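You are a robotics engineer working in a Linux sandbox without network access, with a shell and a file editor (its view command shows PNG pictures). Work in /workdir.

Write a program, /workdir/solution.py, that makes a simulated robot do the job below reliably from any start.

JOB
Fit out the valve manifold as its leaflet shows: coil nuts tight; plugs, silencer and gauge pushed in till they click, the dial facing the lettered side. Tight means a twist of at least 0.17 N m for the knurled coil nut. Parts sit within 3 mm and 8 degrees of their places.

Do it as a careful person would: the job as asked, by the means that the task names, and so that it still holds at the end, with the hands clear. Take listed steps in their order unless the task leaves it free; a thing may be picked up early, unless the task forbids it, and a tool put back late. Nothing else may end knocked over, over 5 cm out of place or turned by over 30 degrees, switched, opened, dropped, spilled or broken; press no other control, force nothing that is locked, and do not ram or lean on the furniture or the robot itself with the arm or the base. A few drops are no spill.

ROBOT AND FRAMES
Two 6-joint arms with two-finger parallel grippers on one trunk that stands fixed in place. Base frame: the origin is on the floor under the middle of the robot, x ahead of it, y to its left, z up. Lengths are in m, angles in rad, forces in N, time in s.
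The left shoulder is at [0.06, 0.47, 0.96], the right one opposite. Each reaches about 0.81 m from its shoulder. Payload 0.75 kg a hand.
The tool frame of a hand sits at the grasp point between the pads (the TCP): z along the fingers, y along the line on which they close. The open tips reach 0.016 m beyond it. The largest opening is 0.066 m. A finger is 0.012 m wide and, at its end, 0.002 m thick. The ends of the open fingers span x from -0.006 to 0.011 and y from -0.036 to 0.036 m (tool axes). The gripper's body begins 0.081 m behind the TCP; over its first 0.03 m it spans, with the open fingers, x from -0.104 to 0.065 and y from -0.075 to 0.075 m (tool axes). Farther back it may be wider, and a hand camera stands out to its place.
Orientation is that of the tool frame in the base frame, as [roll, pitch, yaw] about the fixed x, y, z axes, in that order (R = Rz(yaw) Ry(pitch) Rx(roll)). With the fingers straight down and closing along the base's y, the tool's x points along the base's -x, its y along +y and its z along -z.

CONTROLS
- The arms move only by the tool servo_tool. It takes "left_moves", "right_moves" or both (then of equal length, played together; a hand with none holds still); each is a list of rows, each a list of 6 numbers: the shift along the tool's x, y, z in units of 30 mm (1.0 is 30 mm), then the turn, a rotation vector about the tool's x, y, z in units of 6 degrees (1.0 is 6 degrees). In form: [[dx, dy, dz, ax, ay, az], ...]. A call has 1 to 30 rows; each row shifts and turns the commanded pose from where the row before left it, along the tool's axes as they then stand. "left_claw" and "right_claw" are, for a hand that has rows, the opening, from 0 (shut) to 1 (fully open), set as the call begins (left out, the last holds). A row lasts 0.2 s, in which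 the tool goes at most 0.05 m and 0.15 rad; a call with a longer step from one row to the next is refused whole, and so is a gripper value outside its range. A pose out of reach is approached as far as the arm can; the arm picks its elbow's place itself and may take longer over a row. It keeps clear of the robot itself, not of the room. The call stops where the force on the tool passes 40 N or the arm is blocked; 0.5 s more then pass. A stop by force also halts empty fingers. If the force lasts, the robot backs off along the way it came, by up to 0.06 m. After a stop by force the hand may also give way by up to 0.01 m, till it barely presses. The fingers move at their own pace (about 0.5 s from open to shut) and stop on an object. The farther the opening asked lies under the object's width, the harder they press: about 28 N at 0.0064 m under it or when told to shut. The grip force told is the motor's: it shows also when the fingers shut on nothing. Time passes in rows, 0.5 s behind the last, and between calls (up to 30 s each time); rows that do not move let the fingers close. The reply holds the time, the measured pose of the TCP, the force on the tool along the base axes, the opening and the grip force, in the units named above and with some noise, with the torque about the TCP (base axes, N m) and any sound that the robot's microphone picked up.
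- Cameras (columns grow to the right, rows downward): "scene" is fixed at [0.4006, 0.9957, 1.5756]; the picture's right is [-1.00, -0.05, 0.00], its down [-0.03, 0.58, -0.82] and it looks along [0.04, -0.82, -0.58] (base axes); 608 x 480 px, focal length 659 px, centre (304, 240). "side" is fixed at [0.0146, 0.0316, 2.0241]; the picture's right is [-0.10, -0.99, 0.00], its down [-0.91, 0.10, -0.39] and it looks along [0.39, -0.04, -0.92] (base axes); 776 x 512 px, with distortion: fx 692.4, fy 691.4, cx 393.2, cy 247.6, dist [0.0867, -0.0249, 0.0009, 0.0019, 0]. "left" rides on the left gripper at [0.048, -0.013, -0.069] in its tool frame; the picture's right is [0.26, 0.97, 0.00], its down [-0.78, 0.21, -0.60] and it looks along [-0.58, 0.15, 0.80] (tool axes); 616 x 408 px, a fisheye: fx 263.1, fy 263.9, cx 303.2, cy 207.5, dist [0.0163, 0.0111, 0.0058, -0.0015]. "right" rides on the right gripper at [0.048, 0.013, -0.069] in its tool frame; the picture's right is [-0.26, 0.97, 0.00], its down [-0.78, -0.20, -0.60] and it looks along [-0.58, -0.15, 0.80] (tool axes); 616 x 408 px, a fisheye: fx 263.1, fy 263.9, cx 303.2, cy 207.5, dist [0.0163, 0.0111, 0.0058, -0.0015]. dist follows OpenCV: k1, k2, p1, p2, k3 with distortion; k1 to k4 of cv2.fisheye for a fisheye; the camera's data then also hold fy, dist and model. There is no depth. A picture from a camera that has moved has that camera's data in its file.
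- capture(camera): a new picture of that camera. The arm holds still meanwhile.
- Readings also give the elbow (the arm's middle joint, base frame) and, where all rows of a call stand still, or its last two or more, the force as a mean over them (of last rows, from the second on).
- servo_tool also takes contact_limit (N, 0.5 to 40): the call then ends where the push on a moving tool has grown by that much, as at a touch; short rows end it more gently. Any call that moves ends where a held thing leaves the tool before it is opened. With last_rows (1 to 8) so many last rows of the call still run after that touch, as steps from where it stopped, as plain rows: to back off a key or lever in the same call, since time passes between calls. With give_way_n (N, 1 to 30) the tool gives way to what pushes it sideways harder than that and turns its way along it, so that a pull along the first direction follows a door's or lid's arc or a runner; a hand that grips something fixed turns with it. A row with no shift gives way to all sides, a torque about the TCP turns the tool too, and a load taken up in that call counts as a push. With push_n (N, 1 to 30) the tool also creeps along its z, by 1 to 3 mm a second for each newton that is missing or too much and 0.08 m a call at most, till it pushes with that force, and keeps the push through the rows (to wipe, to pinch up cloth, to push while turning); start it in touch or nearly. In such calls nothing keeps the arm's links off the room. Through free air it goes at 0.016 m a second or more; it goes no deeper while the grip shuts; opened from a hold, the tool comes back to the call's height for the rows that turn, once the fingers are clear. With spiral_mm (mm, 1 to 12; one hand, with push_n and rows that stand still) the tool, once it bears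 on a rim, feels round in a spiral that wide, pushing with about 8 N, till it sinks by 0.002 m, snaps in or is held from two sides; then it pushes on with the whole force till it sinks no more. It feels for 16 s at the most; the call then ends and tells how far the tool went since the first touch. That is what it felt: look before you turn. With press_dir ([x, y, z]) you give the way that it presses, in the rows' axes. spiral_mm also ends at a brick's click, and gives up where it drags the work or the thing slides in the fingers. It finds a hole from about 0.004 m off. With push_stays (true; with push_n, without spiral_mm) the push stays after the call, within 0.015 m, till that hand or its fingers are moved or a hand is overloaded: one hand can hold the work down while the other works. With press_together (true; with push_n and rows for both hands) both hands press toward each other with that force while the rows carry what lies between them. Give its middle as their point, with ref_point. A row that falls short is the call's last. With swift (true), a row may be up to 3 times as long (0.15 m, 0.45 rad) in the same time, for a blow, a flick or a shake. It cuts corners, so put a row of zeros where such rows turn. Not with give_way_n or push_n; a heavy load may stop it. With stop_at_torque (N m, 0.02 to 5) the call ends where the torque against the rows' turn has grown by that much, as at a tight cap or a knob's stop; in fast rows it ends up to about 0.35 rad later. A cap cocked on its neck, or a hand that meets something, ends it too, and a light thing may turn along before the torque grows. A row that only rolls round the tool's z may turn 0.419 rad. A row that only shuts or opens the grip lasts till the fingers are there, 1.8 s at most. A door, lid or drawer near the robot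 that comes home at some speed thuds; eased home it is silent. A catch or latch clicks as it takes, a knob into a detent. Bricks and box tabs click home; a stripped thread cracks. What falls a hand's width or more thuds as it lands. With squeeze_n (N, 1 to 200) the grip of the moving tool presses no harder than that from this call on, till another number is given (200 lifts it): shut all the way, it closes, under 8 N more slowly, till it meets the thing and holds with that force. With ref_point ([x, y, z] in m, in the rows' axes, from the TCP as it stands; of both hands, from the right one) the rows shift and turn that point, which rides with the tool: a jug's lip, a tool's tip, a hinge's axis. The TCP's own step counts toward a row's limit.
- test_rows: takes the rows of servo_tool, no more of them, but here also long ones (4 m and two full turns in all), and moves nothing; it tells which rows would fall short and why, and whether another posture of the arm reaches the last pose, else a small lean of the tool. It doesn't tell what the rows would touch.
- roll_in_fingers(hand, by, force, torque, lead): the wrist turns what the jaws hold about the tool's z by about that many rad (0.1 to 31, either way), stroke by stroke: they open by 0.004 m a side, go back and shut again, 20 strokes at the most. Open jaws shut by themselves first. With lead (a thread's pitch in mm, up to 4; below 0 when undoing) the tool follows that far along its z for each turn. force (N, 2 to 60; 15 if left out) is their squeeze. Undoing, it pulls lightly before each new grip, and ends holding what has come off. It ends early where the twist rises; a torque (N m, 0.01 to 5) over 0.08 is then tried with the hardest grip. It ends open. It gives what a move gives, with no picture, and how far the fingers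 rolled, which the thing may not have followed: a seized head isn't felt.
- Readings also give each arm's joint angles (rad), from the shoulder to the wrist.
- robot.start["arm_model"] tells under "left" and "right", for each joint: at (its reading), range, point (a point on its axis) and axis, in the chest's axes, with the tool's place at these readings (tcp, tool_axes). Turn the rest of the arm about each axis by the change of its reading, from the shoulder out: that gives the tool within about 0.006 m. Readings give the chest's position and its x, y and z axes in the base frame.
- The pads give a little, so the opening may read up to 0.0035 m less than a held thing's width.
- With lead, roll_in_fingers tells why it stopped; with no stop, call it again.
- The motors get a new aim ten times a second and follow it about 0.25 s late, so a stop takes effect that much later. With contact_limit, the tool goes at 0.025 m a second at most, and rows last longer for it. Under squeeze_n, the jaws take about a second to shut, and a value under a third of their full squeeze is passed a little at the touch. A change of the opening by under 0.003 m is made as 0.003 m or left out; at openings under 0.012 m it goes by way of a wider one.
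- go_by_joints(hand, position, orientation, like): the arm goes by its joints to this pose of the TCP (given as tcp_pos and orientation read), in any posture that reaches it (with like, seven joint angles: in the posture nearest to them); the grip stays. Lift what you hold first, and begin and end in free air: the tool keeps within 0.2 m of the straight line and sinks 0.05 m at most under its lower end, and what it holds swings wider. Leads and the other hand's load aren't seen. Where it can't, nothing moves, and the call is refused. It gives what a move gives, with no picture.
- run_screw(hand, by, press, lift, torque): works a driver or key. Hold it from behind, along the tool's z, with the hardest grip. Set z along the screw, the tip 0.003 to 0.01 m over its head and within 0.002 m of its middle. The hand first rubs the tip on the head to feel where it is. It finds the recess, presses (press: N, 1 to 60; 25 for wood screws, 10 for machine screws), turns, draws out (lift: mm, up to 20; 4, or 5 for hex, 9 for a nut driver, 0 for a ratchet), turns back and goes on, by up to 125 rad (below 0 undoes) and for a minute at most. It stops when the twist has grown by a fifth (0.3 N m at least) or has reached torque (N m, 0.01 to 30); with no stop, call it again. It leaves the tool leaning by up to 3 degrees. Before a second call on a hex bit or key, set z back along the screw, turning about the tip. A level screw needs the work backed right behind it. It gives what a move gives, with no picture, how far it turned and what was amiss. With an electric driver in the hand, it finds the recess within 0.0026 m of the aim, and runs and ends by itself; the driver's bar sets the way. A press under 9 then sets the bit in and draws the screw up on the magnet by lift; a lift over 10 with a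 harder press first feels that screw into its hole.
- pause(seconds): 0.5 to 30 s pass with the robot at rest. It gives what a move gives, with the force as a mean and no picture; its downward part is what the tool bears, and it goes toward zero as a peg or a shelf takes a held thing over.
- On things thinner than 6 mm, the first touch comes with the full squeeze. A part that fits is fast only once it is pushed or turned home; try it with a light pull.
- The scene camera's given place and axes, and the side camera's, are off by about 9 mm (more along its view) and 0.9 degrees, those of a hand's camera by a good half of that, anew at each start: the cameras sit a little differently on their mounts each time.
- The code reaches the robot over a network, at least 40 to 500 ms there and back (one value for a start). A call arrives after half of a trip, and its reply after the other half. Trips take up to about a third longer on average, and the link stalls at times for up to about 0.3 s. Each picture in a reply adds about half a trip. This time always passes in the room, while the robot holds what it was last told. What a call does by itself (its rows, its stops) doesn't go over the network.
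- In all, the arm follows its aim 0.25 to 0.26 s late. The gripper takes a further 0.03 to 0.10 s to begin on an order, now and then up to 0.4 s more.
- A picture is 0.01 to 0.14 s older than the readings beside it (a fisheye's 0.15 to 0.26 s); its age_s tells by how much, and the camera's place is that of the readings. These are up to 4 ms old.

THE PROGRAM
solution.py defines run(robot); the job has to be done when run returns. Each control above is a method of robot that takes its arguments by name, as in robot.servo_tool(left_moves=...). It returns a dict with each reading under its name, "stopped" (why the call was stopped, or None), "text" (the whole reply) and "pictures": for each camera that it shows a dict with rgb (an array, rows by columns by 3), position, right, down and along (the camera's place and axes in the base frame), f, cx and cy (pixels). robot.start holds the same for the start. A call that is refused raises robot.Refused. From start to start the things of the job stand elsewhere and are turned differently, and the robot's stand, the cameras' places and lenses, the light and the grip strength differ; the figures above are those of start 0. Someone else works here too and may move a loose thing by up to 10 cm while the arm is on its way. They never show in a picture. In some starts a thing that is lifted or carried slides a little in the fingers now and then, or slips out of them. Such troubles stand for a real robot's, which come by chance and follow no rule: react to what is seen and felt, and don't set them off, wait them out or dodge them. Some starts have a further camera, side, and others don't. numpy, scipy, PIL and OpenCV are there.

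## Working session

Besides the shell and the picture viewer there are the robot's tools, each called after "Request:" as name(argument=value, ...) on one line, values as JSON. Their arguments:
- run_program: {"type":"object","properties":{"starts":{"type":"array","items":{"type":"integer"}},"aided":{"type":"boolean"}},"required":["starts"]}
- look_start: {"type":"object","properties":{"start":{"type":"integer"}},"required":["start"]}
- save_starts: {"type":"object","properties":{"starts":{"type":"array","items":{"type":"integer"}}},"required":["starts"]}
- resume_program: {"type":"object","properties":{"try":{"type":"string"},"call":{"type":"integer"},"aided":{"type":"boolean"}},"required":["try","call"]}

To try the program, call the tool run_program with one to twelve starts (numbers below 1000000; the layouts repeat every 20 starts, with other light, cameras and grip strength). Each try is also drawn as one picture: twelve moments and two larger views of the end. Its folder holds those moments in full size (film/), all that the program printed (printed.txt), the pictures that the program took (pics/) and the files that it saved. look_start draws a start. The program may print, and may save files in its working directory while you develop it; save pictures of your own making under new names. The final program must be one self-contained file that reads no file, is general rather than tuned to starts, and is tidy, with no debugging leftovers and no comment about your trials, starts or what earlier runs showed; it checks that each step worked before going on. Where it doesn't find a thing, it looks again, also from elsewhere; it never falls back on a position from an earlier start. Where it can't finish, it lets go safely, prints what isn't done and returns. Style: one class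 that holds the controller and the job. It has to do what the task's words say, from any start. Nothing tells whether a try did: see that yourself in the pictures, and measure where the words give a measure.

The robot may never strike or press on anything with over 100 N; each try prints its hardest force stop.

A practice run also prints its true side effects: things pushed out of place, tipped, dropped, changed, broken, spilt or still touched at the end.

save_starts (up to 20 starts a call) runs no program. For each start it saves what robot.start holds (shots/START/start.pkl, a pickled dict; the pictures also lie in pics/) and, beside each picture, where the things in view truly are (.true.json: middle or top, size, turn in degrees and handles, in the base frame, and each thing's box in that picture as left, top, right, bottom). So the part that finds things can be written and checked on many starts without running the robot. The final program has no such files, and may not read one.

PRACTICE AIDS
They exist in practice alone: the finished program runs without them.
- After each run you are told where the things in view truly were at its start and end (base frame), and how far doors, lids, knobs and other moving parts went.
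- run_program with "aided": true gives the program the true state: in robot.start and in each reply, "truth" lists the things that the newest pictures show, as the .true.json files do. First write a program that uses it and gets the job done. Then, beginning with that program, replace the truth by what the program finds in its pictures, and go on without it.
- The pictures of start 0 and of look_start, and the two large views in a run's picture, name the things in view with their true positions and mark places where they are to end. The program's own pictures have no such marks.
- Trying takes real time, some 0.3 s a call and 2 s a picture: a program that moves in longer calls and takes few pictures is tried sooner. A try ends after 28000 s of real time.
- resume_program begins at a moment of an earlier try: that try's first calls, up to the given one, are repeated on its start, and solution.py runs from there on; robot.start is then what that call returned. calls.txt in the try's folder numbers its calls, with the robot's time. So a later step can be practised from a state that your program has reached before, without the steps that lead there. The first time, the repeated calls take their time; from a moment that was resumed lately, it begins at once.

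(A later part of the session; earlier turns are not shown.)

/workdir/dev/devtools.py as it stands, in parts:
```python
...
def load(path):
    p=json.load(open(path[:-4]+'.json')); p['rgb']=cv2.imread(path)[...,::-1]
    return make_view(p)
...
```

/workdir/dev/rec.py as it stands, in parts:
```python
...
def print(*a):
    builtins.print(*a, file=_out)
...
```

```bash
cd /workdir/dev; cat geo.py
```

```text
"""Fit out a valve manifold: coils, coil nuts, blanking plugs, silencer and gauge."""
from collections import Counter
from itertools import permutations, product
from types import SimpleNamespace as Record

import cv2
import numpy as np
from scipy.ndimage import map_coordinates
from scipy.spatial.transform import Rotation

MM = 0.001
DEG = np.pi / 180
UP = np.array([0.0, 0.0, 1.0])
YAWS = np.arange(24) * 15 * DEG


# ---------------------------------------------------------------- rigid motions

def turn(vector):
    return cv2.Rodrigues(np.asarray(vector, float))[0]


def turn_of(matrix):
    return Rotation.from_matrix(matrix).as_rotvec()


def frame(position=(0, 0, 0), axes=None):
    pose = np.eye(4)
    pose[:3, 3] = position
    if axes is not None:
        pose[:3, :3] = axes
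    return pose


def inverse(pose):
    return frame(-pose[:3, :3].T @ pose[:3, 3], pose[:3, :3].T)


def apply(pose, points):
    return np.asarray(points, float) @ pose[:3, :3].T + pose[:3, 3]


def nudge(step):
    """The pose that a small shift and turn (six numbers) stand for."""
    return frame(step[:3], turn(step[3:]))


def step_of(pose):
    return np.r_[pose[:3, 3], turn_of(pose[:3, :3])]


def unit(vectors):
    return vectors / np.maximum(np.linalg.norm(vectors, axis=-1, keepdims=True), 1e-12)


def wrap(angle, period=2 * np.pi):
    return (angle + period / 2) % period - period / 2


def heading(pose):
    return np.arctan2(pose[1, 0], pose[0, 0])


def raised(pose, height):
    return frame(height * UP) @ pose


def upright(position, yaw):
    return frame(position, turn([0, 0, yaw]))


def untwisted(pose, like):
    """The pose, turned about its own z axis so as to come nearest to another."""
    return pose @ upright((0, 0, 0), heading(inverse(pose) @ like))


# ---------------------------------------------------------------- pictures

def make_view(picture):
    """A picture with its lens, its reported place and its colour channels."""
    rgb = np.asarray(picture["rgb"], np.float32)
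    red, green, blue = cv2.split(cv2.GaussianBlur(rgb, (0, 0), 0.7))
    grey = (red + green + blue) / 3
    channels = np.stack([grey, -grey, blue - red, red - green, (red + green) / 2 - blue, grey])
    axes = np.array([picture["right"], picture["down"], picture["along"]], float).T
    view = Record(
        rgb=rgb, grey=grey, channels=channels, size=np.array(grey.shape[::-1]),
        focal=np.array([picture["f"], picture.get("fy", picture["f"])]),
        centre=np.array([picture["cx"], picture["cy"]]), model=picture.get("model"),
        dist=np.asarray(picture.get("dist", np.zeros(5)), float),
        pose=frame(picture["position"], Rotation.from_matrix(axes).as_matrix()))
    view.masks = {}
    view.contrast = 0.05 * cv2.GaussianBlur(grey, (0, 0), 2.5) + 2.0
    return view


def project(view, points):
    """Pixels of points that are given in the camera's frame."""
    x, y, z = np.moveaxis(np.asarray(points, float), -1, 0)
    k = view.dist
    if view.model == "fisheye":
        radius = np.maximum(np.hypot(x, y), 1e-12)
        angle = np.arctan2(radius, z)
        a2 = angle ** 2
        scale = angle * (1 + a2 * (k[0] + a2 * (k[1] + a2 * (k[2] + a2 * k[3])))) / radius
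        u, v = x * scale, y * scale
    else:
        x, y = x / np.maximum(z, 1e-3), y / np.maximum(z, 1e-3)
        r2 = np.minimum(x * x + y * y, 1.5)
        scale = 1 + r2 * (k[0] + r2 * (k[1] + r2 * k[4]))
        u = x * scale + 2 * k[2] * x * y + k[3] * (r2 + 2 * x * x)
        v = y * scale + k[2] * (r2 + 2 * y * y) + 2 * k[3] * x * y
    return np.stack([u, v], -1) * view.focal + view.centre


def rays(view, pixels):
    """Unit rays, in the camera's frame, through pixels."""
    aim = (np.asarray(pixels, float) - view.centre) / view.focal
    flat = aim.copy()
    for _ in range(8):
        if view.model == "fisheye":
            angle = np.maximum(np.linalg.norm(flat, axis=-1, keepdims=True), 1e-9)
            ray = np.concatenate([flat * np.sin(angle) / angle, np.cos(angle)], -1)
        else:
            ray = np.concatenate([flat, np.ones_like(flat[..., :1])], -1)
        flat += aim - (project(view, ray) - view.centre) / view.focal
    return unit(ray)


def in_picture(view, pixels, margin=4):
    inside = np.all((pixels > margin) & (pixels < view.size - 1 - margin), axis=-1)
    if view.model == "fisheye":
        inside &= np.linalg.norm(pixels - view.centre, axis=-1) < 1.1 * view.focal[0] - margin
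    return inside


# ---------------------------------------------------------------- shapes

LIGHT, DARK, BLUE, RED, BRASS, ANY, UNSEEN = range(7)


def solid(foot, head, tint, round_sides=False, creases=ANY, spacing=2.0):
    """A convex solid between two outlines (mm), with points along its edges."""
    foot, head = np.asarray(foot, float) * MM, np.asarray(head, float) * MM
    middle = (foot.mean(0) + head.mean(0)) / 2
    following = np.roll(np.arange(len(foot)), -1)
    normals = unit(np.vstack([np.cross(foot[following] - foot + head[following] - head, head - foot),
                              [np.cross(cap[1] - cap[0], cap[2] - cap[1]) for cap in (foot, head)]]))
    anchors = np.vstack([foot, foot[:1], head[:1]])
    normals *= np.sign(np.sum(normals * (anchors - middle), 1))[:, None]
    rows = []
    for i, j in enumerate(following):
        for a, b, other, smooth in ((foot[i], foot[j], -2, False), (head[i], head[j], -1, False),
                                    (foot[j], head[j], j, round_sides)):
            count = int(np.linalg.norm(b - a) / (spacing * MM) + 0.47)
            if other < 0 and round_sides:
                count = max(count, 1)
            for share in (np.arange(count) + 0.5) / max(count, 1):
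                rows.append(np.r_[a + share * (b - a), unit(b - a), normals[i], normals[other],
                                  tint, UNSEEN if smooth else creases])
    planes = np.c_[normals, np.sum(normals * anchors, 1)]
    return Record(edges=np.array(rows).reshape(-1, 14), planes=planes, middle=middle, tint=tint,
                  radius=np.linalg.norm(np.vstack([foot, head]) - middle, axis=1).max())


def box(x, y, z, tint, **options):
    corners = [(x[0], y[0]), (x[1], y[0]), (x[1], y[1]), (x[0], y[1])]
    return solid([c + (z[0],) for c in corners], [c + (z[1],) for c in corners], tint, **options)


def drum(x, y, z, radius, tint, sides=32, lying=False, **options):
    """A cylinder or cone along z; lying, it runs along x, and x is then its height."""
    angles = (np.arange(sides) + 0.5) * 2 * np.pi / sides
    rims = [np.c_[x + r * np.cos(angles), y + r * np.sin(angles), np.full(sides, level)]
            for r, level in zip(np.broadcast_to(radius, 2), z)]
    return solid(*[rim[:, ::-1] if lying else rim for rim in rims], tint, round_sides=sides > 8, **options)


def disc(x, y, z, radius, tint, **options):
    return drum(x, y, (z, z + 0.02), radius, tint, creases=UNSEEN, **options)


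def moved(shape, pose):
    """The solids of a shape, carried into another frame."""
    axes, result = pose[:3, :3], []
    for part in shape:
        edges = part.edges.copy()
        edges[:, :12] = (edges[:, :12].reshape(-1, 3) @ axes.T).reshape(-1, 12)
        edges[:, :3] += pose[:3, 3]
        normals = part.planes[:, :3] @ axes.T
        result.append(Record(edges=edges, planes=np.c_[normals, part.planes[:, 3] + normals @ pose[:3, 3]],
                             middle=apply(pose, part.middle), radius=part.radius, tint=part.tint))
    return result


def entry(part, eye, sights, margin=0.0):
    """At what multiple of each sight from the eye it enters a solid, grown by a margin; infinite if it misses."""
    rate = sights @ part.planes[:, :3].T
    share = (part.planes[:, 3] + margin - part.planes[:, :3] @ eye) / np.where(rate == 0, 1e-12, rate)
    enter = np.where(rate < 0, share, 0).max(1, initial=0)
    return np.where(enter < np.where(rate >= 0, share, np.inf).min(1, initial=np.inf), enter, np.inf)


def depths(shape, eye, sights, margin):
    """At what multiple of each sight from the eye it first enters one of the solids."""
    result, directions = np.full(len(sights), np.inf), unit(sights)
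    for part in shape:
        offset = part.middle - eye
        near = np.flatnonzero(offset @ offset - (directions @ offset) ** 2 < (part.radius + 2 * abs(margin)) ** 2)
        result[near] = np.minimum(result[near], entry(part, eye, sights[near], margin))
    return result


def hidden(shape, eye, points, margin=-0.05 * MM):
    """Which points the solids, grown by a margin, hide from the eye."""
    return depths(shape, eye, points - eye, margin) < 1


def clearance(shape, others, most=10 * MM):
    """About how far two groups of solids stay apart, up to the most that matters."""
    gap = most
    for one in shape:
        for other in others:
            if np.linalg.norm(one.middle - other.middle) - one.radius - other.radius < gap:
                gap = min(gap, *[(a.edges[::2, :3] @ b.planes[:, :3].T - b.planes[:, 3]).max(1).min()
                                 for a, b in ((one, other), (other, one))])
    return gap


def outline(view, shape, pose, covers=()):
    """The edge points of a shape (pose in the camera's frame) that the camera should see."""
    eye = inverse(pose)[:3, 3]
    edges = np.vstack([part.edges for part in shape])
    first = np.sum(edges[:, 6:9] * (eye - edges[:, :3]), 1) > 0
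    second = np.sum(edges[:, 9:12] * (eye - edges[:, :3]), 1) > 0
    tints = np.where(first & second, edges[:, 13], edges[:, 12]).astype(int)
    keep = np.flatnonzero((first | second) & (tints != UNSEEN))
    keep = keep[in_picture(view, project(view, apply(pose, edges[keep, :3])))]
    keep = keep[~hidden(shape, eye, edges[keep, :3])]
    keep = keep[~hidden(covers, np.zeros(3), apply(pose, edges[keep, :3]), 1.0 * MM)]
    edges, tints = edges[keep], tints[keep]
    points = edges[:, :3]
    pixels = project(view, apply(pose, points))
    along = unit(project(view, apply(pose, points + 0.1 * MM * edges[:, 3:6])) - pixels)
    outward = project(view, apply(pose, points + 0.1 * MM * (edges[:, 6:9] + edges[:, 9:12]))) - pixels
    normals = along[:, ::-1] * [1, -1]
    normals *= np.where(np.sum(normals * outward, 1) < 0, -1, 1)[:, None]
    distinct = np.ones(len(points), bool)
    for tint in (RED, BRASS):
        own = np.flatnonzero(tints == tint)
        if len(own):
            beyond = eye + 2 * rays(view, pixels[own] + 1.5 * normals[own]) @ pose[:3, :3]
            distinct[own] = ~hidden([part for part in shape if part.tint == tint], eye, beyond)
    return Record(points=points[distinct], pixels=pixels[distinct], normals=normals[distinct], tints=tints[distinct])


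def edge_strength(view, seen, offsets):
    """How well the picture shows each expected edge, at offsets along its normal."""
    spots = seen.pixels[:, None] + seen.normals[:, None] * np.r_[offsets - 0.75, offsets + 0.75][:, None]
    layers = np.broadcast_to(seen.tints[:, None], spots.shape[:2])
    values = map_coordinates(view.channels, [layers, spots[..., 1], spots[..., 0]], order=1, mode="nearest")
    drop = values[:, :len(offsets)] - values[:, len(offsets):]
    drop = np.where(layers[:, :1] == ANY, np.abs(drop), drop)
    return drop / map_coordinates(view.contrast, seen.pixels.T[::-1], order=1, mode="nearest")[:, None]


def match_edges(view, seen, reach):
    """For each expected edge point: how far off the picture's edge lies, and how clear it is."""
    offsets = np.arange(-reach - 0.5, reach + 0.51, 0.5)
    strength = edge_strength(view, seen, offsets)
    inner = strength[:, 1:-1]
    peaks = (inner >= strength[:, :-2]) & (inner > strength[:, 2:]) & (inner > 0.7)
    merit = np.where(peaks, np.sqrt(np.abs(inner)) * np.exp(-0.5 * (offsets[1:-1] / reach) ** 2), 0)
    best = merit.argmax(1) + 1
    index = np.arange(len(best))
    before, top, after = (strength[index, best + k] for k in (-1, 0, 1))
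    fine = 0.25 * (before - after) / np.minimum(before - 2 * top + after, -1e-6)
    return offsets[best] + np.clip(fine, -0.25, 0.25), np.where(merit.max(1) > 0, np.clip(top / 3, 0, 1), 0)
```

```bash
cd /workdir/dev; cat vis.py det.py kin.py
```

```text
# ---------------------------------------------------------------- fitting shapes to pictures

def pixel_rates(view, seen, pose):
    """How far each edge point moves along its normal for each small move of the shape."""
    points = apply(pose, seen.points)
    rates = np.stack([np.sum((project(view, points + 1e-5 * axis) - seen.pixels) * seen.normals, 1)
                      for axis in pose[:3, :3].T], 1) / 1e-5
    return np.c_[rates, np.cross(seen.points, rates)]


def refine(view, shape, pose, guess, covariance, covers=(), reaches=(4, 3, 2, 1.5)):
    """Pull a shape's pose onto the picture's edges; the guess holds it by its covariance."""
    prior = np.linalg.inv(covariance)
    evidence, support, count = np.zeros((6, 6)), 0.0, 0
    for reach in reaches:
        seen = outline(view, shape, pose, covers)
        count = len(seen.points)
        if count < 12:
            return Record(pose=guess, covariance=covariance, evidence=0 * evidence, support=0.0, count=count)
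        offsets, clarity = match_edges(view, seen, reach)
        rates = pixel_rates(view, seen, pose)
        drift, step = step_of(inverse(guess) @ pose), np.zeros(6)
        for width in (reach, reach / 2, max(reach / 4, 0.5)):
            weights = clarity / (1 + ((offsets - rates @ step) / width) ** 2) ** 2
            evidence = rates.T @ (rates * weights[:, None])
            step = np.linalg.solve(evidence + prior, rates.T @ (weights * offsets) - prior @ drift)
        support = float(np.mean(np.minimum(2 * clarity, 1) * (np.abs(offsets - rates @ step) < 0.9)))
        pose = pose @ nudge(step)
    return Record(pose=pose, covariance=np.linalg.inv(evidence + prior), evidence=evidence,
                  support=support, count=count)


def slopes(view):
    if not hasattr(view, "slopes"):
        smooth = [cv2.GaussianBlur(channel, (0, 0), 1.2) for channel in view.channels]
        view.slopes = np.stack([np.stack(np.gradient(s)[::-1], -1) / view.contrast[..., None] for s in smooth])
    return view.slopes


def slide(view, shape, pose, radius, covers=(), keep=1):
    """The best few poses that a shift across the picture, by up to radius pixels, gives."""
    seen = outline(view, shape, pose, covers)
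    if len(seen.points) < 12:
        return []
    some = slice(None, None, len(seen.points) // 300 + 1)
    steps = np.arange(-(radius // 2), radius // 2 + 1) * 2
    shifts = np.stack(np.meshgrid(steps, steps), -1)
    spots = np.clip(np.rint(seen.pixels[some] + shifts[:, :, None]).astype(int), 0, view.size - 1)
    drop = -np.sum(slopes(view)[seen.tints[some], spots[..., 1], spots[..., 0]] * seen.normals[some], -1)
    scores = np.clip(np.where(seen.tints[some] == ANY, 0.5 * np.abs(drop), drop), -0.3, 1).mean(-1).astype(np.float32)
    peaks = np.argwhere(scores >= cv2.dilate(scores, np.ones((5, 5), np.uint8)))
    peaks = sorted(peaks, key=lambda peak: -scores[tuple(peak)])[:keep]
    middle = apply(pose, seen.points.mean(0))
    aim = project(view, middle)
    return [(scores[tuple(peak)],
             frame(rays(view, aim + shifts[tuple(peak)]) * np.linalg.norm(middle) - middle) @ pose) for peak in peaks]


def locate(view, shape, guess, covariance, covers=(), radius=12, variants=None, tries=2):
    """Search round a guess (or variants of it) and refine the likeliest matches."""
    found = [match for pose in variants or [guess] for match in slide(view, shape, pose, radius, covers, tries)]
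    found = [pose for _, pose in sorted(found, key=lambda match: -match[0])[:tries]] or [guess]
    fits = [refine(view, shape, pose, guess, covariance, covers) for pose in found]
    return max(fits, key=lambda fit: fit.support)


def spread(shift, angle):
    return np.diag(np.r_[np.broadcast_to(shift, 3) * MM, np.broadcast_to(angle, 3) * DEG] ** 2)


# ---------------------------------------------------------------- the kit, in mm

PORTS = {"P": (-30, 66, 3), "A": (-30, 18, 4), "B": (-30, -24, 4), "R": (-30, -66, 5)}
STEMS = [(22, 56), (22, 0), (22, -56)]
BLOCK_TOP, PORT_TOP, STEM_TOP = 40, 51.3, 85
HOLDER_RIM = np.array([25, 29, 0]) * MM  # how far the holder of the push-in parts reaches beyond them


def manifold_shape():
    shape = [box((-54, 54), (-108, 108), (0, 7.8), DARK, creases=UNSEEN, spacing=3),
             box((-47.7, 47.5), (-87.8, 87.8), (7.8, BLOCK_TOP), ANY, spacing=3),
             box((-9, 9), (87.8, 100), (15, 32), UNSEEN, creases=UNSEEN)]
    for x, y, bore in PORTS.values():
        shape += [drum(x, y, (BLOCK_TOP, 49.5), bore + 4.3, ANY, sides=20, creases=UNSEEN),
                  drum(x, y, (49.5, PORT_TOP), bore + 5.2, BLUE, creases=UNSEEN),
                  disc(x, y, PORT_TOP, bore + 0.2, ANY, sides=16)]
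    for x, y in STEMS:
        shape += [drum(x, y, (BLOCK_TOP, 73.8), 6.4, ANY, creases=UNSEEN),
                  drum(x, y, (73.8, 76), (6.4, 3), UNSEEN, sides=12, creases=UNSEEN),
                  drum(x, y, (76, STEM_TOP), 3, ANY, sides=12, creases=UNSEEN)]
        shape += [box((x - 13.7, x + 13.7), (y + side * 16, y + side * 20), (BLOCK_TOP, 44), DARK, creases=UNSEEN)
                  for side in (-1, 1)]
    return shape


def finger_shape(opening):
    """Both fingers in the tool's frame: the wedges that show sharp edges, and the bulk behind."""
    shape = []
    for side in (1, -1):
        def section(x, y, z):
            return [(a, side * (opening / MM / 2 + b), z)
                    for a, b in ((x[0], y[0]), (x[1], y[0]), (x[1], y[1]), (x[0], y[1]))]
        root = section((-22.6, 19), (5.75, 26.7), -40)
        wedge = solid(section((-2.1, 7.8), (0.05, 1.7), 16.6), root, DARK, creases=UNSEEN)
        wedge.edges[wedge.edges[:, 2] < -34 * MM, 12] = UNSEEN
        shape += [wedge, solid(section((-22.6, 23), (5.75, 30), -40), section((-30, 32), (7, 40), -90),
                               UNSEEN, creases=UNSEEN)]
    return shape


def hand_shape(opening):
    """The fingers, the camera and the gripper's body, in the tool's frame."""
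    return finger_shape(opening) + [box((28, 78), (-34, 34), (-100, -60), UNSEEN, spacing=5),
                                    box((-104, 65), (-75, 75), (-111, -81), UNSEEN, spacing=10)]


def coil_shape():
    return [box((-15.75, 15.75), (-14.75, 14.75), (0, 36.05), DARK, creases=UNSEEN),
            box((15.75, 29.3), (-11.45, 11.45), (6.2, 30.1), BRASS, creases=UNSEEN),
            box((-15.8, -15.75), (-10.2, 10.2), (12.5, 25), LIGHT, creases=UNSEEN),
            disc(0, 0, -0.02, 6.83, DARK, sides=20), disc(0, 0, 36.05, 6.83, DARK, sides=20)]


def turned_shape(tint, *tiers):
    """A round part, from tiers of (heights, radii)."""
    return [drum(0, 0, heights, radii, tint, sides=56, creases=UNSEEN, spacing=1) for heights, radii in tiers]


def nut_shape():
    return (turned_shape(BRASS, ((0, 2.9), 8), ((2.9, 12.3), 12), ((12.3, 13.3), (12, 11.3)))
            + [disc(0, 0, -0.02, 7.9, ANY, sides=48), disc(0, 0, -0.04, 4.3, DARK, sides=20),
               disc(0, 0, 13.3, 4.3, DARK, sides=20)])


def plug_shape():
    return turned_shape(RED, ((0.15, 3.15), 7.8), ((3.15, 17.6), 6.4), ((17.6, 19.9), 7.86))


def silencer_shape():
    return turned_shape(BRASS, ((0, 5.8), 9.28), ((5.8, 28.65), 8.37), ((28.65, 35.6), (8.37, 5.97)))


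def gauge_shape():
    return [box((-5.7, 5.7), (-5.7, 5.7), (0.1, 11), BRASS, creases=UNSEEN),
            drum(29.5, 0, (-11.1, 10.4), 19.87, DARK, sides=48, lying=True, creases=UNSEEN),
            drum(29.5, 0, (-11.15, -11.1), 18.2, LIGHT, sides=48, lying=True, creases=UNSEEN)]


def part_kind(name, count, shape, tint, grips, rests, tube=0, pushes=(), **sizes):
    """Grips: (turn, offset along x, width) for each way to take it; a round part has just one.
    Rests: the turns about x and y with which it can lie. Tube: the radius of its push-in end.
    Pushes: the forces (N) with which to push that home, one after the other.
    Sizes: its height and half width, how high its foot waits above the mat, how far above its
    seat it first meets the manifold, and how high over its foot the fingers take it."""
    whole = shape + (turned_shape(RED if tint == RED else BRASS, ((-11, 0), tube)) if tube else [])
    return Record(name=name, count=count, shape=shape, whole=whole, tint=tint, tube=tube, pushes=pushes,
                  round=len(grips) == 1,
                  grips=[(yaw * DEG, offset * MM, width * MM) for yaw, offset, width in grips],
                  rests=[frame(axes=turn([x * DEG, y * DEG, 0])) for x, y in rests],
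                  **{key: value * MM for key, value in sizes.items()})


COIL = part_kind("coil", 3, coil_shape(), DARK, [(0, 0, 29.5), (180, 0, 29.5), (90, 6.8, 45), (-90, 6.8, 45)],
                 [(0, 0), (90, 0), (-90, 0), (0, -90), (0, 90), (180, 0)],
                 height=36, radius=16, waits=0, meets=45, waist=21)
NUT = part_kind("coil nut", 3, nut_shape(), BRASS, [(0, 0, 24)], [(0, 0), (0, 90), (0, 180)],
                height=13.3, radius=12, waits=0, meets=9, waist=8)
PLUG = part_kind("plug", 2, plug_shape(), RED, [(0, 0, 14)], [(0, 90)], tube=3.9, pushes=(25, 28, 30),
                 height=20, radius=7, waits=19.7, meets=11, waist=10.5)
SILENCER = part_kind("silencer", 1, silencer_shape(), BRASS, [(0, 0, 16.7)], [(0, 92)], tube=4.9, pushes=(22, 24, 30),
                     height=35.6, radius=8.5, waits=19.7, meets=11, waist=15)
GAUGE = part_kind("gauge", 1, gauge_shape(), DARK, [(0, 0, 39.7), (180, 0, 39.7), (90, 0, 21.5), (-90, 0, 21.5)],
                  [(0, 90), (0, -90), (65, 0), (-65, 0)], tube=2.9, pushes=(18, 14, 17),
                  height=49.4, radius=17, waits=19.7, meets=11, waist=28)


COIL.upended, NUT.upended = (frame((0, 0, z * MM), turn([np.pi, 0, 0])) for z in (36.05, 16.2))


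def seat_for(kind, name, x, y, z):
    return Record(kind=kind, name=name, pose=frame(np.array([x, y, z]) * MM), approached=False, clicked=False)


def leaflet():
    """The seats on the manifold, in the order in which the leaflet fills them."""
    seats = [seat_for(kind, "%s %d" % (kind.name, 3 - i), *STEMS[i], z)
             for kind, z in ((COIL, BLOCK_TOP + 0.5), (NUT, 77.3)) for i in (2, 1, 0)]
    return seats + [seat_for(kind, "%s in port %s" % (kind.name, port), *PORTS[port][:2], PORT_TOP + 1)
                    for kind, port in ((PLUG, "A"), (PLUG, "B"), (SILENCER, "R"), (GAUGE, "P"))]


def lowest(shape, pose):
    return min(apply(pose, part.edges[:, :3])[:, 2].min() for part in shape)


def tilt(pose):
    """How far a pose's z axis is from straight up."""
    return np.arccos(np.clip(pose[2, 2], -1, 1))


def resting(kind, rest, spot, yaw):
    """The pose of a part that lies that way with its middle over a spot on a surface."""
    pose = upright(spot, yaw) @ rest @ frame(-kind.height / 2 * UP)
    return raised(pose, spot[2] - lowest(kind.whole, pose))


# ---------------------------------------------------------------- finding things in a whole picture

def blue_spots(view):
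    """The middles of the blue patches in a picture, largest first."""
    red, green, blue = cv2.split(cv2.GaussianBlur(view.rgb, (0, 0), 1.0))
    mask = (blue - red > 0.33 * blue + 6) & (blue > 1.05 * green)
    _, _, stats, _ = cv2.connectedComponentsWithStats(mask.astype(np.uint8))
    stats = sorted((s for s in stats[1:] if s[4] >= 8), key=lambda s: -s[4])[:14]
    return np.array([s[:2] + (s[2:4] - 1) / 2 for s in stats]).reshape(-1, 2)


def find_manifold(view, camera, shape, covers=()):
    """The manifold's pose in the camera's frame, from its row of blue rings; None if it isn't there."""
    spots = blue_spots(view)
    if len(spots) < 3:
        return None
    rings = np.array([(x, y, PORT_TOP) for x, y, _ in PORTS.values()]) * MM
    sights = rays(view, spots) @ camera[:3, :3].T
    below = np.flatnonzero(sights[:, 2] < -0.15)
    guesses = []
    for i, j in permutations(below, 2):
        first, last = sights[i] / -sights[i, 2], sights[j] / -sights[j, 2]
        for a, b in ((0, 3), (0, 2), (1, 3)):
            height = (rings[a, 1] - rings[b, 1]) / np.linalg.norm(first - last)
            pose = upright((0, 0, 0), np.arctan2(*(first - last)[1::-1]) - np.pi / 2)
            pose[:3, 3] = camera[:3, 3] + height * first - apply(pose, rings[a])
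            pose = inverse(camera) @ pose
            expected = project(view, apply(pose, rings))
            misses = np.linalg.norm(expected[:, None] - spots, axis=2).min(1) / np.linalg.norm(spots[i] - spots[j])
            if np.sum(misses < 0.06) >= 3 and 0.04 < height < 1.6:
                guesses.append((np.minimum(misses, 0.06).sum(), pose))
    best = None
    for _, pose in sorted(guesses, key=lambda guess: guess[0])[:4]:
        pivot = frame(rings.mean(0))
        leans = [pose @ pivot @ frame(axes=turn([0, a * DEG, 0])) @ inverse(pivot) for a in (-6, -3, 0, 3, 6)]
        fit = locate(view, shape, pose, spread(15, 5), covers, radius=6, variants=leans)
        fit = refine(view, shape, fit.pose, pose, spread(15, 5), covers)
        if best is None or fit.support > best.support:
            best = fit
        if best.support > 0.75:
            break
    return best if best is not None and best.support > 0.55 else None


def tint_mask(view, tint):
    """How much each pixel looks like the tint, from 0 to 1."""
    if tint not in view.masks:
        red, green, blue = cv2.split(cv2.GaussianBlur(view.rgb, (0, 0), 1.0) + 4)
        if tint == RED:
            share = (1 - np.maximum(green, blue) / red - 0.25) / 0.2
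        elif tint == BRASS:
            share = np.minimum((1 - blue / green - 0.1) / 0.15, (red / green - 0.88) / 0.1)
            share = np.minimum(share, (green / red - 0.5) / 0.1)
        else:
            share = (0.7 - (view.grey + 4) / np.percentile(view.grey + 4, 70)) / 0.2
        view.masks[tint] = np.clip(share, 0, 1).astype(np.float32)
    return view.masks[tint]


def explained(sights, tint, covers):
    """Which sights (in the camera's frame) end on a known thing of this tint."""
    eye, flat = np.zeros(3), sights.reshape(-1, 3)
    alike = depths([part for part in covers if part.tint == tint], eye, flat, 1.5 * MM)
    others = depths([part for part in covers if part.tint != tint], eye, flat, -1 * MM)
    return (alike < others).reshape(sights.shape[:-1])


def likely_sights(view, kind, level, covers):
    """The directions, likeliest first, of patches with the part's colour and the size it has at that level."""
    pixels = np.stack(np.meshgrid(np.arange(0, view.size[0], 2), np.arange(0, view.size[1], 2)), -1)
    sights = rays(view, pixels)
    known = cv2.resize(explained(sights, kind.tint, covers).astype(np.float32), tuple(view.size))
    sights = sights @ view.pose[:3, :3].T
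    reach = (view.pose[2, 3] - level) / np.maximum(-sights[..., 2], 1e-3)
    radius = view.focal[0] * kind.radius / np.maximum(reach, 0.03)
    mask = tint_mask(view, kind.tint)
    if kind.tint == DARK:  # a dial or a label counts with what surrounds it
        _, labels, stats, _ = cv2.connectedComponentsWithStats((mask == 0).astype(np.uint8), connectivity=4)
        mask = np.maximum(mask, (labels > 0) & (stats[labels, 4] < 5 * radius.max() ** 2))
    mask = mask * (1 - known)

    def ring(share):
        spots = [(pixels + share * radius[..., None] * [np.cos(a), np.sin(a)]).astype(np.float32)
                 for a in np.arange(12) * np.pi / 6]
        return np.mean([cv2.remap(mask, spot, None, cv2.INTER_LINEAR) for spot in spots], 0)

    scores = cv2.GaussianBlur((ring(0.5) + 2 * ring(0.85)) / 3 - 0.7 * ring(1.7), (0, 0), 1.5)
    scores[(reach > 0.5) | ~in_picture(view, pixels, 12)] = 0
    rows, columns = np.nonzero((scores >= cv2.dilate(scores, np.ones((9, 9), np.uint8))) & (scores > 0.15))
    return sights[rows, columns][np.argsort(-scores[rows, columns])]


def likeness(view, shape, pose, covers):
    """How much of a shape (pose in the camera's frame) has its own colours in the picture."""
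    solids, eye = moved([part for part in shape if part.tint < ANY], pose), np.zeros(3)
    corners = project(view, np.vstack([part.edges[:, :3] for part in solids]))
    pixels = np.stack(np.meshgrid(*np.linspace(corners.min(0), corners.max(0), 18).T), -1).reshape(-1, 2)
    sights = rays(view, pixels)
    entries = np.array([entry(part, eye, sights) for part in solids])
    own = np.flatnonzero((entries.min(0) < depths(covers, eye, sights, 1.0 * MM)) & in_picture(view, pixels))
    columns, rows = np.rint(pixels[own]).astype(int).T
    tints, grey = np.array([part.tint for part in solids])[entries.argmin(0)[own]], view.grey[rows, columns] + 4
    shares = np.zeros(len(own))
    for tint in set(tints) - {LIGHT}:
        shares[tints == tint] = tint_mask(view, tint)[rows, columns][tints == tint]
    if np.any(tints == DARK):  # dials and labels are light by comparison with their housings
        lightness = grey / np.median(grey[tints == DARK])
        shares = np.where(tints == LIGHT, np.clip(lightness - 2, 0, 1), shares)
    return float(np.mean(shares)) if len(own) else 0.0


def fit_part(view, shape, guesses, shift, angle, covers, radius=12):
    """Fit a part near the best of some guesses. These, and the doubts (mm, degrees), are in the room's axes."""
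    variants = [inverse(view.pose) @ guess for guess in guesses]
    found = [match + (pose,) for pose in variants for match in slide(view, shape, pose, radius, covers, 2)]
    fits = []
    for _, pose, variant in sorted(found, key=lambda match: -match[0])[:3 + len(guesses) // 8]:
        axes = np.kron(np.eye(2), (view.pose @ variant)[:3, :3])
        fit = refine(view, shape, pose, variant, axes.T @ spread(shift, angle) @ axes, covers)
        fit.like = likeness(view, shape, fit.pose, covers)
        fit.merit = fit.support * fit.like * fit.count ** 0.25
        fit.support *= min(fit.like / 0.6, 1)
        fits.append(fit)
    best = max(fits, key=lambda fit: fit.merit, default=None)
    if best is None or best.count < 20:
        return Record(pose=guesses[0], support=0.0, merit=0.0, count=0)
    best.pose = view.pose @ best.pose
    return best


def fit_fallen(view, kind, spot, covers):
    """Fit a part that lies over a spot: on one of its sides, or else leaning in whatever way."""
    guesses = [resting(kind, rest, spot, yaw) for rest in kind.rests
               for yaw in YAWS[:1 if kind.round and abs(rest[2, 2]) > 0.9 else None]]
    best = fit_part(view, kind.whole, guesses, (15, 15, 5), (6, 6, 15), covers, radius=20)
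    middle, chance = frame(kind.waist * UP), np.random.default_rng(0)
    for scatter in (90, 30, 15, 10):
        if best.support < 0.8 and (scatter == 90 or best.support > 0.25):
            turns = chance.normal(0, scatter * DEG, (30 + scatter * (1 if kind.round else 3), 3))
            guesses = [best.pose @ middle @ frame(axes=turn(vector)) @ inverse(middle) for vector in turns]
            fit = fit_part(view, kind.whole, guesses, (15, 15, 10), 20, covers, radius=16)
            best = max(best, fit, key=lambda fit: fit.merit)
    return best


def face_brightness(view, pose, points, normal, covers, least_slant):
    """The picture's brightness at points (mm) on a part's face; None unless that is in plain sight."""
    pose = inverse(view.pose) @ pose
    points = apply(pose, points * MM)
    middle, pixels = points.reshape(-1, 3).mean(0), project(view, points)
    if (np.linalg.norm(middle) > 0.2 or -unit(middle) @ pose[:3, :3] @ normal < np.sin(least_slant)
            or not in_picture(view, pixels).all() or hidden(covers, np.zeros(3), points.reshape(-1, 3)).mean() > 0.1):
        return None
    return map_coordinates(view.grey + 4, [pixels[..., 1], pixels[..., 0]], order=1)


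def label_inverted(view, pose, covers):
    """Whether a coil's label sits low and has the gap in its writing on the wrong side."""
    y, z = np.meshgrid(np.arange(-8, 8.1, 0.5), np.arange(9, 25, 0.5))
    shades = face_brightness(view, pose, np.stack([np.full_like(y, -15.8), y, z], -1), [-1, 0, 0], covers, 10 * DEG)
    if shades is None:
        return False
    writing = (z > 13) & (z < 20)
    gap = shades[writing & (np.abs(y + 2.2) < 0.6)].mean() - shades[writing & (np.abs(y - 2.2) < 0.6)].mean()
    return gap + shades[z > 21.5].mean() - shades[z < 12].mean() < -0.2 * np.ptp(shades)


def nut_inverted(view, pose, covers):
    """Whether a nut shows its collar where its smooth top should be, or the reverse."""
    angle, radius = np.meshgrid(YAWS, np.arange(5.8, 10.4, 0.3))
    ring = np.stack([radius * np.cos(angle), radius * np.sin(angle), np.full_like(angle, 13.3)], -1)
    for facing, smooth in ((pose, True), (pose @ NUT.upended, False)):
        shades = face_brightness(view, facing, ring, UP, covers, 35 * DEG)
        if shades is not None:
            trend = np.polynomial.polynomial.polyfit(radius[:, 0], shades, 1)
            roughness = np.std(shades - trend[0] - trend[1] * radius, 0) / shades.mean(0)
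            return (np.median(roughness) < 0.025) != smooth
    return False


def right_way_up(view, kind, pose, covers):
    """The pose, turned over if the part's markings show that it lies the other way up."""
    inverted = label_inverted(view, pose, covers) if kind is COIL else kind is NUT and nut_inverted(view, pose, covers)
    return pose @ kind.upended if inverted else pose


# ---------------------------------------------------------------- the arms

JOINTS = [0, 1, 3, 4, 5, 6]  # the third listed joint never turns
DOWN = np.diag([-1.0, 1.0, -1.0])
TIP = 16.6 * MM  # from the TCP to the fingertips
STRAIGHT_ELBOW, STRAIGHT_WRIST = 0.21, 0.12  # the least bends with which the arm stays under control
SOFTNESS = np.array([6.4, 3, 2.4, 13, 13, 60]) / 1000  # of each joint, in rad per N m
OPEN = 66 * MM
CLEAR = 0.14  # a height over the mat at which the TCP passes over everything
SLIDING_FORCE, LIFT = 8.0, 3.5  # N for each hand: to slide the bare manifold, and to lighten it meanwhile
NEAR_HOME = 35 * MM  # how near to its first place the manifold is put back
STROKE = 2.9  # how far the last joint turns to either side
TIGHT = 0.21  # N m: the twist asked for, and what the joint's friction may add to its reading
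WORK_AREA = (0.2, 0.42)  # how far from the manifold, in x and y, its parts are looked for


def forward(arm, joints):
    """The tool's pose at these joint angles, and its motion for each joint."""
    pose, points, axes = np.eye(4), [], []
    for point, axis, angle in zip(arm.points, arm.axes, joints - arm.zero):
        points.append(apply(pose, point))
        axes.append(pose[:3, :3] @ axis)
        rotation = turn(axis * angle)
        pose = pose @ frame(point - rotation @ point, rotation)
    pose = pose @ arm.tool
    return pose, np.hstack([np.cross(axes, pose[:3, 3] - points), axes]).T


def solve(arm, goal, joints):
    """Joint angles near the given ones that reach the goal; None if there are none."""
    joints = np.array(joints, float)
    for _ in range(40):
        pose, rates = forward(arm, joints)
        miss = np.r_[goal[:3, 3] - pose[:3, 3], turn_of(goal[:3, :3] @ pose[:3, :3].T)]
        if np.abs(miss).max() < 1e-6:
            return joints
        step = np.linalg.solve(rates.T @ rates + 1e-6 * np.eye(6), rates.T @ miss)
        joints += step / max(1, np.abs(step[:5]).max() / 0.4)
        joints[2] = max(joints[2], STRAIGHT_ELBOW)
    return None


def bearing(arm, point):
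    """The direction from the shoulder to a point, seen from above."""
    return np.arctan2(point[1] - arm.points[0, 1], point[0] - arm.points[0, 0])


def play(arm, joints):
    """How far the command runs ahead of each joint when that turns backward and forward."""
    reach = np.linalg.norm((forward(arm, joints)[0][:3, 3] - arm.points[0])[:2])
    return MM * np.array([[-2.5, -63 * reach, -6, -4.5, -6, -4.5], [2.5, 15 * reach, 9, 2.5, 1, 4.5]])


def rows_for(arm, aims):
    """The rows that take the arm's command through these joint angles, each with the angles it leads to."""
    commanded, rows = forward(arm, arm.aim)[0], []
    for aim in aims:
        aim = np.r_[aim[:2], max(aim[2], STRAIGHT_ELBOW), aim[3:]]
        step = step_of(inverse(commanded) @ forward(arm, aim)[0])
        count = int(max(np.linalg.norm(step[:3]) / 0.045, np.linalg.norm(step[3:]) / 0.14)) + 1
        for share in np.arange(1, count + 1) / count:
            part = inverse(nudge(step * (share - 1 / count))) @ nudge(step * share)
            rows.append(((step_of(part) / np.repeat([30 * MM, 6 * DEG], 3)).tolist(), aim))
        commanded = commanded @ nudge(step)
    return rows


def reaching(spot, floor):
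    """The tool's pose with the fingertips just past a spot (a pose), and kept above a floor."""
    tool = spot @ frame((0, 0, 5 * MM - TIP))
    corners = apply(tool, [(-6 * MM, 0, TIP), (11 * MM, 0, TIP)])
    return raised(tool, max(floor - corners[:, 2].min(), 0))


def hand_axes(yaw, lean=0.0):
    """Fingers down with the camera looking along yaw, then leant so that they point that way."""
    return turn([0, 0, yaw]) @ turn([0, -lean, 0]) @ DOWN
```

```bash
cd /workdir; ls shots | head -30; python3 - <<'E'
import pickle, numpy as np, glob
for s in range(20):
    try: d=pickle.load(open(f'shots/{s}/start.pkl','rb'))
    except Exception as e: print(s,e); continue
    print(s, np.round(d['left_tcp_pos'],2), np.round(d['left_orientation'],2), np.round(d['right_tcp_pos'],2), np.round(d['right_orientation'],2), list(d['pictures']), np.round(d['pictures']['scene']['position'],2), d['chest position'])
E
ls runs/039_start16 runs/039_start16/pics; cat runs/039_start16/dbg.txt
```

```text
0
1
10
11
12
13
14
15
16
17
18
19
2
3
4
5
6
7
8
9
0 [0.32 0.72 1.06] [-3.12 -0.03  3.14] [ 0.33 -0.71  1.05] [ 3.12 -0.03  3.14] ['scene', 'right', 'left', 'side'] [0.4  1.   1.58] [0.0, -0.0, 0.9602]
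1 [0.32 0.15 1.02] [ 3.13 -0.01  3.14] [ 0.31 -0.16  1.1 ] [-3.13 -0.   -3.14] ['scene', 'right', 'left', 'side'] [0.28 0.51 1.58] [0.0001, -0.0, 0.9601]
2 [0.37 0.2  1.05] [ 3.13 -0.01  3.14] [ 0.32 -0.16  1.06] [-3.13 -0.01 -3.14] ['scene', 'right', 'left', 'side'] [ 0.22 -0.7   1.37] [-0.0, -0.0001, 0.9602]
3 [0.32 0.72 0.98] [-3.12 -0.03  3.14] [ 0.33 -0.71  1.05] [ 3.12 -0.03  3.14] ['scene', 'right', 'left', 'side'] [0.13 0.58 1.9 ] [-0.0001, 0.0, 0.9601]
4 [0.33 0.14 1.06] [ 3.13 -0.01  3.14] [ 0.39 -0.14  0.97] [-3.13 -0.01 -3.14] ['scene', 'right', 'left', 'side'] [ 0.42 -0.78  1.38] [-0.0, 0.0001, 0.96]
5 [0.32 0.72 1.06] [-3.12 -0.03 -3.14] [ 0.38 -0.17  0.97] [-3.14 -0.01 -3.14] ['scene', 'right', 'left', 'side'] [ 0.16 -0.44  1.71] [-0.0002, -0.0001, 0.96]
6 [0.37 0.19 1.01] [ 3.13 -0.01  3.14] [ 0.27 -0.11  1.07] [-3.13 -0.   -3.14] ['scene', 'right', 'left', 'side'] [ 0.21 -0.59  1.54] [-0.0001, 0.0001, 0.9599]
7 [0.32 0.16 1.04] [ 3.13 -0.01  3.14] [ 0.31 -0.17  1.05] [-3.13 -0.    3.14] ['scene', 'right', 'left', 'side'] [0.24 0.7  1.37] [-0.0001, 0.0001, 0.9601]
8 [0.32 0.16 1.03] [ 3.13 -0.01  3.14] [ 0.33 -0.13  1.  ] [-3.13 -0.01 -3.14] ['scene', 'right', 'left', 'side'] [0.22 0.74 1.83] [0.0001, 0.0001, 0.96]
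9 [0.26 0.12 1.09] [ 3.13 -0.    3.14] [ 0.27 -0.09  1.09] [-3.13 -0.   -3.14] ['scene', 'right', 'left', 'side'] [ 0.29 -0.73  1.37] [-0.0001, 0.0001, 0.96]
10 [0.32 0.72 0.99] [-3.12 -0.03 -3.14] [ 0.34 -0.11  0.97] [-3.13 -0.01 -3.14] ['scene', 'right', 'left', 'side'] [-0.13  0.98  1.9 ] [-0.0, 0.0, 0.96]
11 [0.32 0.15 1.06] [ 3.13 -0.    3.14] [ 0.33 -0.71  1.06] [ 3.12 -0.03  3.14] ['scene', 'right', 'left', 'side'] [0.22 0.85 1.69] [0.0, 0.0001, 0.9599]
12 [0.33 0.12 1.05] [ 3.13 -0.01  3.14] [ 0.31 -0.16  1.09] [-3.13 -0.01 -3.14] ['scene', 'right', 'left', 'side'] [0.34 0.64 1.47] [0.0, -0.0, 0.9601]
13 [0.31 0.17 1.07] [ 3.13 -0.01  3.14] [ 0.38 -0.18  0.97] [-3.13 -0.01 -3.14] ['scene', 'right', 'left', 'side'] [ 0.44 -0.8   1.36] [-0.0001, 0.0001, 0.9599]
14 [0.39 0.16 0.97] [ 3.13 -0.01  3.14] [ 0.33 -0.12  0.99] [-3.13 -0.01  3.14] ['scene', 'right', 'left', 'side'] [0.23 0.46 1.61] [0.0001, 0.0, 0.96]
15 [0.37 0.2  1.02] [ 3.13 -0.01  3.14] [ 0.39 -0.14  0.97] [-3.13 -0.01 -3.14] ['scene', 'right', 'left', 'side'] [0.46 0.65 1.46] [0.0, 0.0001, 0.9601]
16 [0.37 0.2  1.01] [ 3.13 -0.01 -3.14] [ 0.39 -0.14  0.97] [-3.13 -0.01 -3.14] ['scene', 'right', 'left', 'side'] [0.26 0.47 1.61] [-0.0, -0.0002, 0.96]
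17 [0.33 0.12 1.03] [ 3.13 -0.01 -3.14] [ 0.32 -0.14  1.05] [-3.14 -0.01 -3.14] ['scene', 'right', 'left', 'side'] [-0.04  0.51  1.89] [0.0001, 0.0002, 0.9599]
18 [0.37 0.2  1.05] [ 3.13 -0.01 -3.14] [ 0.34 -0.1   1.03] [-3.13 -0.01 -3.14] ['scene', 'right', 'left', 'side'] [0.32 0.53 1.57] [0.0002, -0.0, 0.96]
19 [0.38 0.17 0.97] [ 3.14 -0.01 -3.14] [ 0.39 -0.15  0.97] [-3.13 -0.01  3.14] ['scene', 'right', 'left', 'side'] [0.57 0.65 1.5 ] [0.0001, -0.0, 0.96]
runs/039_start16:
dbg.txt
film
film.png
log.pkl
pics
printed.txt
solution.py

runs/039_start16/pics:
000_left.json
000_left.png
000_right.json
000_right.png
000_scene.json
000_scene.png
000_side.json
000_side.png
finding the manifold: the manifold is not to be seen
finding the manifold: the manifold is not to be seen
finding the manifold: the manifold is not to be seen
Given up: finding the manifold doesn't succeed
clearing the hands: a place is out of the left arm's reach
clearing the hands: a place is out of the left arm's reach
clearing the hands: a place is out of the left arm's reach
Given up: clearing the hands doesn't succeed
Not done: coil 1
Not done: coil 2
Not done: coil 3
Not done: coil nut 1
Not done: coil nut 2
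Not done: coil nut 3
Not done: plug in port A
Not done: plug in port B
Not done: silencer in port R
Not done: gauge in port P
```

```bash
cd /workdir/dev; cat tr.sh res.sh t4.py t13.py t14.py devtools.py ed.py
```

```text
# troubles of a batch of runs
for d in /workdir/runs/$1*; do echo "== $(basename $d) $(grep -h VARIANT $d/dbg.txt | head -1) snaps $(grep -c 'heard: snap' $d/dbg.txt) stops $(grep -c 'passed its limit' $d/dbg.txt)"; grep -n "^DROP\|^FAILED\|ROUGH\|^fitting\|^putting\|^clearing\|^survey\|^finding\|Given\|Not done\|Error\|heard: [^s]" $d/dbg.txt | sed 's/ #\([0-9]*\)\[\([0-9]*\).*heard/ #\1 heard/' | cut -c1-110 | head -${2:-14}; done
# usage: res.sh RUN CHECKPOINT BODYFILE files...   (BODYFILE: body of run(), with `self`)
cd /workdir/dev
run=$1; ck=$2; body=$3; shift 3
{ echo; echo; echo "def run(robot):"; echo "    self = ManifoldFitter.restore(robot, '$(base64 -w0 ../runs/$run/ck_$ck.pkl)')"; echo "    left, right = self.arms"; sed 's/^/    /' $body; } > /tmp/tail.py
sh mk.sh "$@" /tmp/tail.py
python3 -c "import ast;ast.parse(open('/workdir/solution.py').read())"
grep "CHECKPOINT $ck " ../runs/$run/dbg.txt
# offline: standing detection + likeness on recorded views
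import sys,time,glob
from devtools import *
exec(open('../solution.py').read().split('import pickle, traceback')[0])
np.set_printoptions(precision=2,suppress=True,linewidth=170)
def fitter(run):
    d=glob.glob('/workdir/runs/%s*'%run)[0]
    class R: pass
    r=R(); r.start=pickle.load(open(d+'/log.pkl','rb'))[0][2]; r.log=[]
    F=ManifoldFitter(r); F.home=upright((.55,-.03,.745),0); return F
if __name__=='__main__':
  for run,ks in (('026',(0,1,2,3,4,5,6,7,11)),('012',range(0,12))):
    V=run_views(run); F=fitter(run)
    for k in ks:
        v=V[k]; F.state=V[k+1].meta['state'] if k<8 else v.meta['state']; arm=F.arms[v.meta['arm']=='right']
        F.loose=[];F.holder_spots=[]; out=[]
        F.note=lambda *a: out.append('%s %d,%d %.2f/%.2f'%(a[1][-4:],*a[2][:2],a[4],a[5]))
        t=time.time()
        for kind in (PLUG,SILENCER,GAUGE) if arm.name=='right' else (COIL,NUT): F.spot_standing(arm,v,kind)
        print(run,k,'%.0fs'%(time.time()-t),' | '.join(out))
from t4 import *
import base64
def restore(run,ck):
    F0=fitter(run); return ManifoldFitter.restore(F0.robot, base64.b64encode(open(glob.glob('/workdir/runs/%s*'%run)[0]+'/ck_%s.pkl'%ck,'rb').read()))
if __name__=='__main__':
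  for run,ck,kind,p,r in (('038_start58','silencerinportR',GAUGE,[604.27,-198.99,775.32],[49.97,79.06,-50.38]),('038_start62','pluginportA',PLUG,[393.16,-104.92,788.74],[24.65,88.87,-23.91])):
    F=restore(run,ck); arm=F.arms[1]
    F.loose=[q for q in F.loose if q.kind is not kind]
    part=Record(kind=kind,pose=frame(np.array(p)*MM,turn(np.array(r)*DEG)),seat=None,disturbed=True)
    print(part.pose, lowest(kind.shape,part.pose), F.state[12:], np.array(F.holder_spots))
    obst=F.solids(part)+moved(F.body,F.manifold())
    for w in F.grasps(part,0):
        tool=w.pose@w.grasp; hand=moved(hand_shape(w.width+.006),tool)
        if F.joints_for(arm,tool) is not None: print(w.rank,round(180-tilt(tool)/DEG),tool[:3,2],'gap %.1f'%(1e3*clearance(hand,obst)),'%.1f'%F.ease(arm,tool,w.width+.006,obst))
from t13 import *
for run,ck,kind,p,r in (('038_start58','silencerinportR',GAUGE,[604.27,-198.99,775.32],[49.97,79.06,-50.38]),('038_start62','pluginportA',PLUG,[393.16,-104.92,788.74],[24.65,88.87,-23.91]),
   ('038_start62','L',COIL,[655,72,745],[0,0,10])):
    F=restore(run,ck); arm=F.arms[kind is not COIL]
    F.loose=[q for q in F.loose if q.kind is not kind]
    part=Record(kind=kind,pose=frame(np.array(p)*MM,turn(np.array(r)*DEG)),seat=None,disturbed=True); F.loose.append(part)
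    t=time.time(); plan,direct=F.plan_fit(arm,part,F.seats[len(F.fitted)]); tool=plan.pose@plan.grasp
    print('%.0fs'%(time.time()-t),direct,plan.rough,plan.cost,plan.width,tool[:3,3],tool[:3,2],tool[:3,1],plan.end[:3,3],plan.end[:3,2])
# search on the views of 55
V=run_views('038_start55'); F=restore('038_start55','silencerinportR'); arm=F.arms[1]
F.note=lambda *a: print('   ',*a)
for v in V:
    if v.meta['i'] in (384,386,388,390):
        F.state=v.meta['state']; v.covers=moved(finger_shape(v.meta['opening']),v.meta['mount']); t=time.time()
        print(v.meta['i'],np.array(F.spots(v,GAUGE,F.covers(arm,v),True))[:4].ravel()*1000,'%.1fs'%(time.time()-t))
from core import *
import json, pickle
np.set_printoptions(precision=2,suppress=True,linewidth=170)
def load(path):
    p=json.load(open(path[:-4]+'.json')); p['rgb']=cv2.imread(path)[...,::-1]
    return make_view(p)
COL=[(255,255,0),(0,255,0),(0,255,255),(255,255,255),(255,0,255),(0,128,255)]
def draw(view,seens,sc=3,gain=1.0,rot=True,crop=None):
    im=cv2.resize(np.clip(view.rgb[...,::-1]*gain,0,255).astype(np.uint8),None,fx=sc,fy=sc,interpolation=cv2.INTER_CUBIC)
    for s in seens:
        for p,t in zip(s.pixels,s.tints):
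            q=(p+0.5)*sc-0.5
            cv2.circle(im,(int(round(q[0]*16)),int(round(q[1]*16))),14,COL[t],-1,cv2.LINE_AA,4)
    if crop is not None:
        P=np.vstack([s.pixels for s in seens]); a=np.maximum(P.min(0)-crop,0); b=np.minimum(P.max(0)+crop,view.size)
        im=im[int(a[1]*sc):int(b[1]*sc),int(a[0]*sc):int(b[0]*sc)]
    return cv2.rotate(im,cv2.ROTATE_180) if rot and view.model=='fisheye' else im
def tile(ims,out,cols=2):
    H=max(i.shape[0] for i in ims);W=max(i.shape[1] for i in ims)
    ims=[cv2.copyMakeBorder(i,0,H-i.shape[0],0,W-i.shape[1],0) for i in ims]
    while len(ims)%cols: ims.append(ims[0]*0)
    cv2.imwrite(out,np.vstack([np.hstack(ims[i:i+cols]) for i in range(0,len(ims),cols)]))
def bundle(make,par,views,poses,free,reaches=(6,4,3,2,2),covers=None,verbose=True,posesig=None,extra=None):
    """joint fit of shape parameters and poses (object in camera frame)"""
    par=dict(par); poses=list(poses); p0=list(poses)
    for reach in reaches:
        sh=make(par); n=len(free); N=n+6*len(views); H=np.zeros((N,N)); g=np.zeros(N); rs=[]
        E0=np.vstack([s.edges for s in sh]); dE=[]
        for k in free:
            for eps in (1e-3,-1e-3):
                E=np.vstack([s.edges for s in make({**par,k:par[k]+eps})])
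                if len(E)==len(E0): break
            dE.append((E[:,:3]-E0[:,:3])/eps)
        from scipy.spatial import cKDTree
        tr=cKDTree(E0[:,:3])
        for i,(v,T) in enumerate(zip(views,poses)):
            s=outline(v,sh,T,covers[i] if covers else ()); off,w=match_edges(v,s,reach); idx=tr.query(s.points)[1]
            w=w*np.clip(1-(off/(reach+0.5))**2,0,1)**2/(1+(off/1.0)**2)
            J=np.zeros((len(off),N))
            for j in range(n): J[:,j]=np.sum((project(v,apply(T,s.points+dE[j][idx]*0.01))-s.pixels)*s.normals,1)/0.01
            for j in range(6):
                d=np.zeros(6);d[j]=1e-5
                J[:,n+6*i+j]=np.sum((project(v,apply(T@nudge(d),s.points))-s.pixels)*s.normals,1)/1e-5
            H+=J.T@(J*w[:,None]); g+=J.T@(w*off); rs.append((np.sqrt((w*off**2).sum()/w.sum()),np.mean((w>0.1)&(abs(off)<1))))
            if posesig is not None:
                sl=slice(n+6*i,n+6*i+6); W=np.diag(1/np.array(posesig)**2); H[sl,sl]+=W; g[sl]-=W@step_of(inverse(p0[i])@T)
        H[np.arange(n),np.arange(n)]+=0.5
        d=np.linalg.solve(H+1e-3*np.eye(N),g)
        for j,k in enumerate(free): par[k]+=d[j]
        poses=[T@nudge(d[n+6*i:n+6*i+6]) for i,T in enumerate(poses)]
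    if verbose: print(np.array(rs).T); print({k:round(float(par[k]),2) for k in free})
    return par,poses
def run_views(run):
    import glob
    d=glob.glob('/workdir/runs/%s*'%run)[0]
    log=pickle.load(open(d+'/log.pkl','rb')); f=open(d+'/views.pkl','rb'); out=[]
    while True:
        try: m=pickle.load(f)
        except EOFError: return out
        v=make_view(log[m['i']][2]['pictures'][m['arm']]); v.pose=m['pose']; v.meta=m
        v.covers=moved(finger_shape(m['opening']),m['mount']); out.append(v)
class Ed:
    def __init__(s,f): s.f=f; s.s=open(f).read()
    def rep(s,a,b,cnt=1):
        assert s.s.count(a)==cnt,(a,s.s.count(a)); s.s=s.s.replace(a,b); return s
    def between(s,a,b,new):
        i=s.s.index(a); j=s.s.index(b,i) if b else len(s.s); s.s=s.s[:i]+new+s.s[j:]; return s
    def save(s): open(s.f,'w').write(s.s)
```

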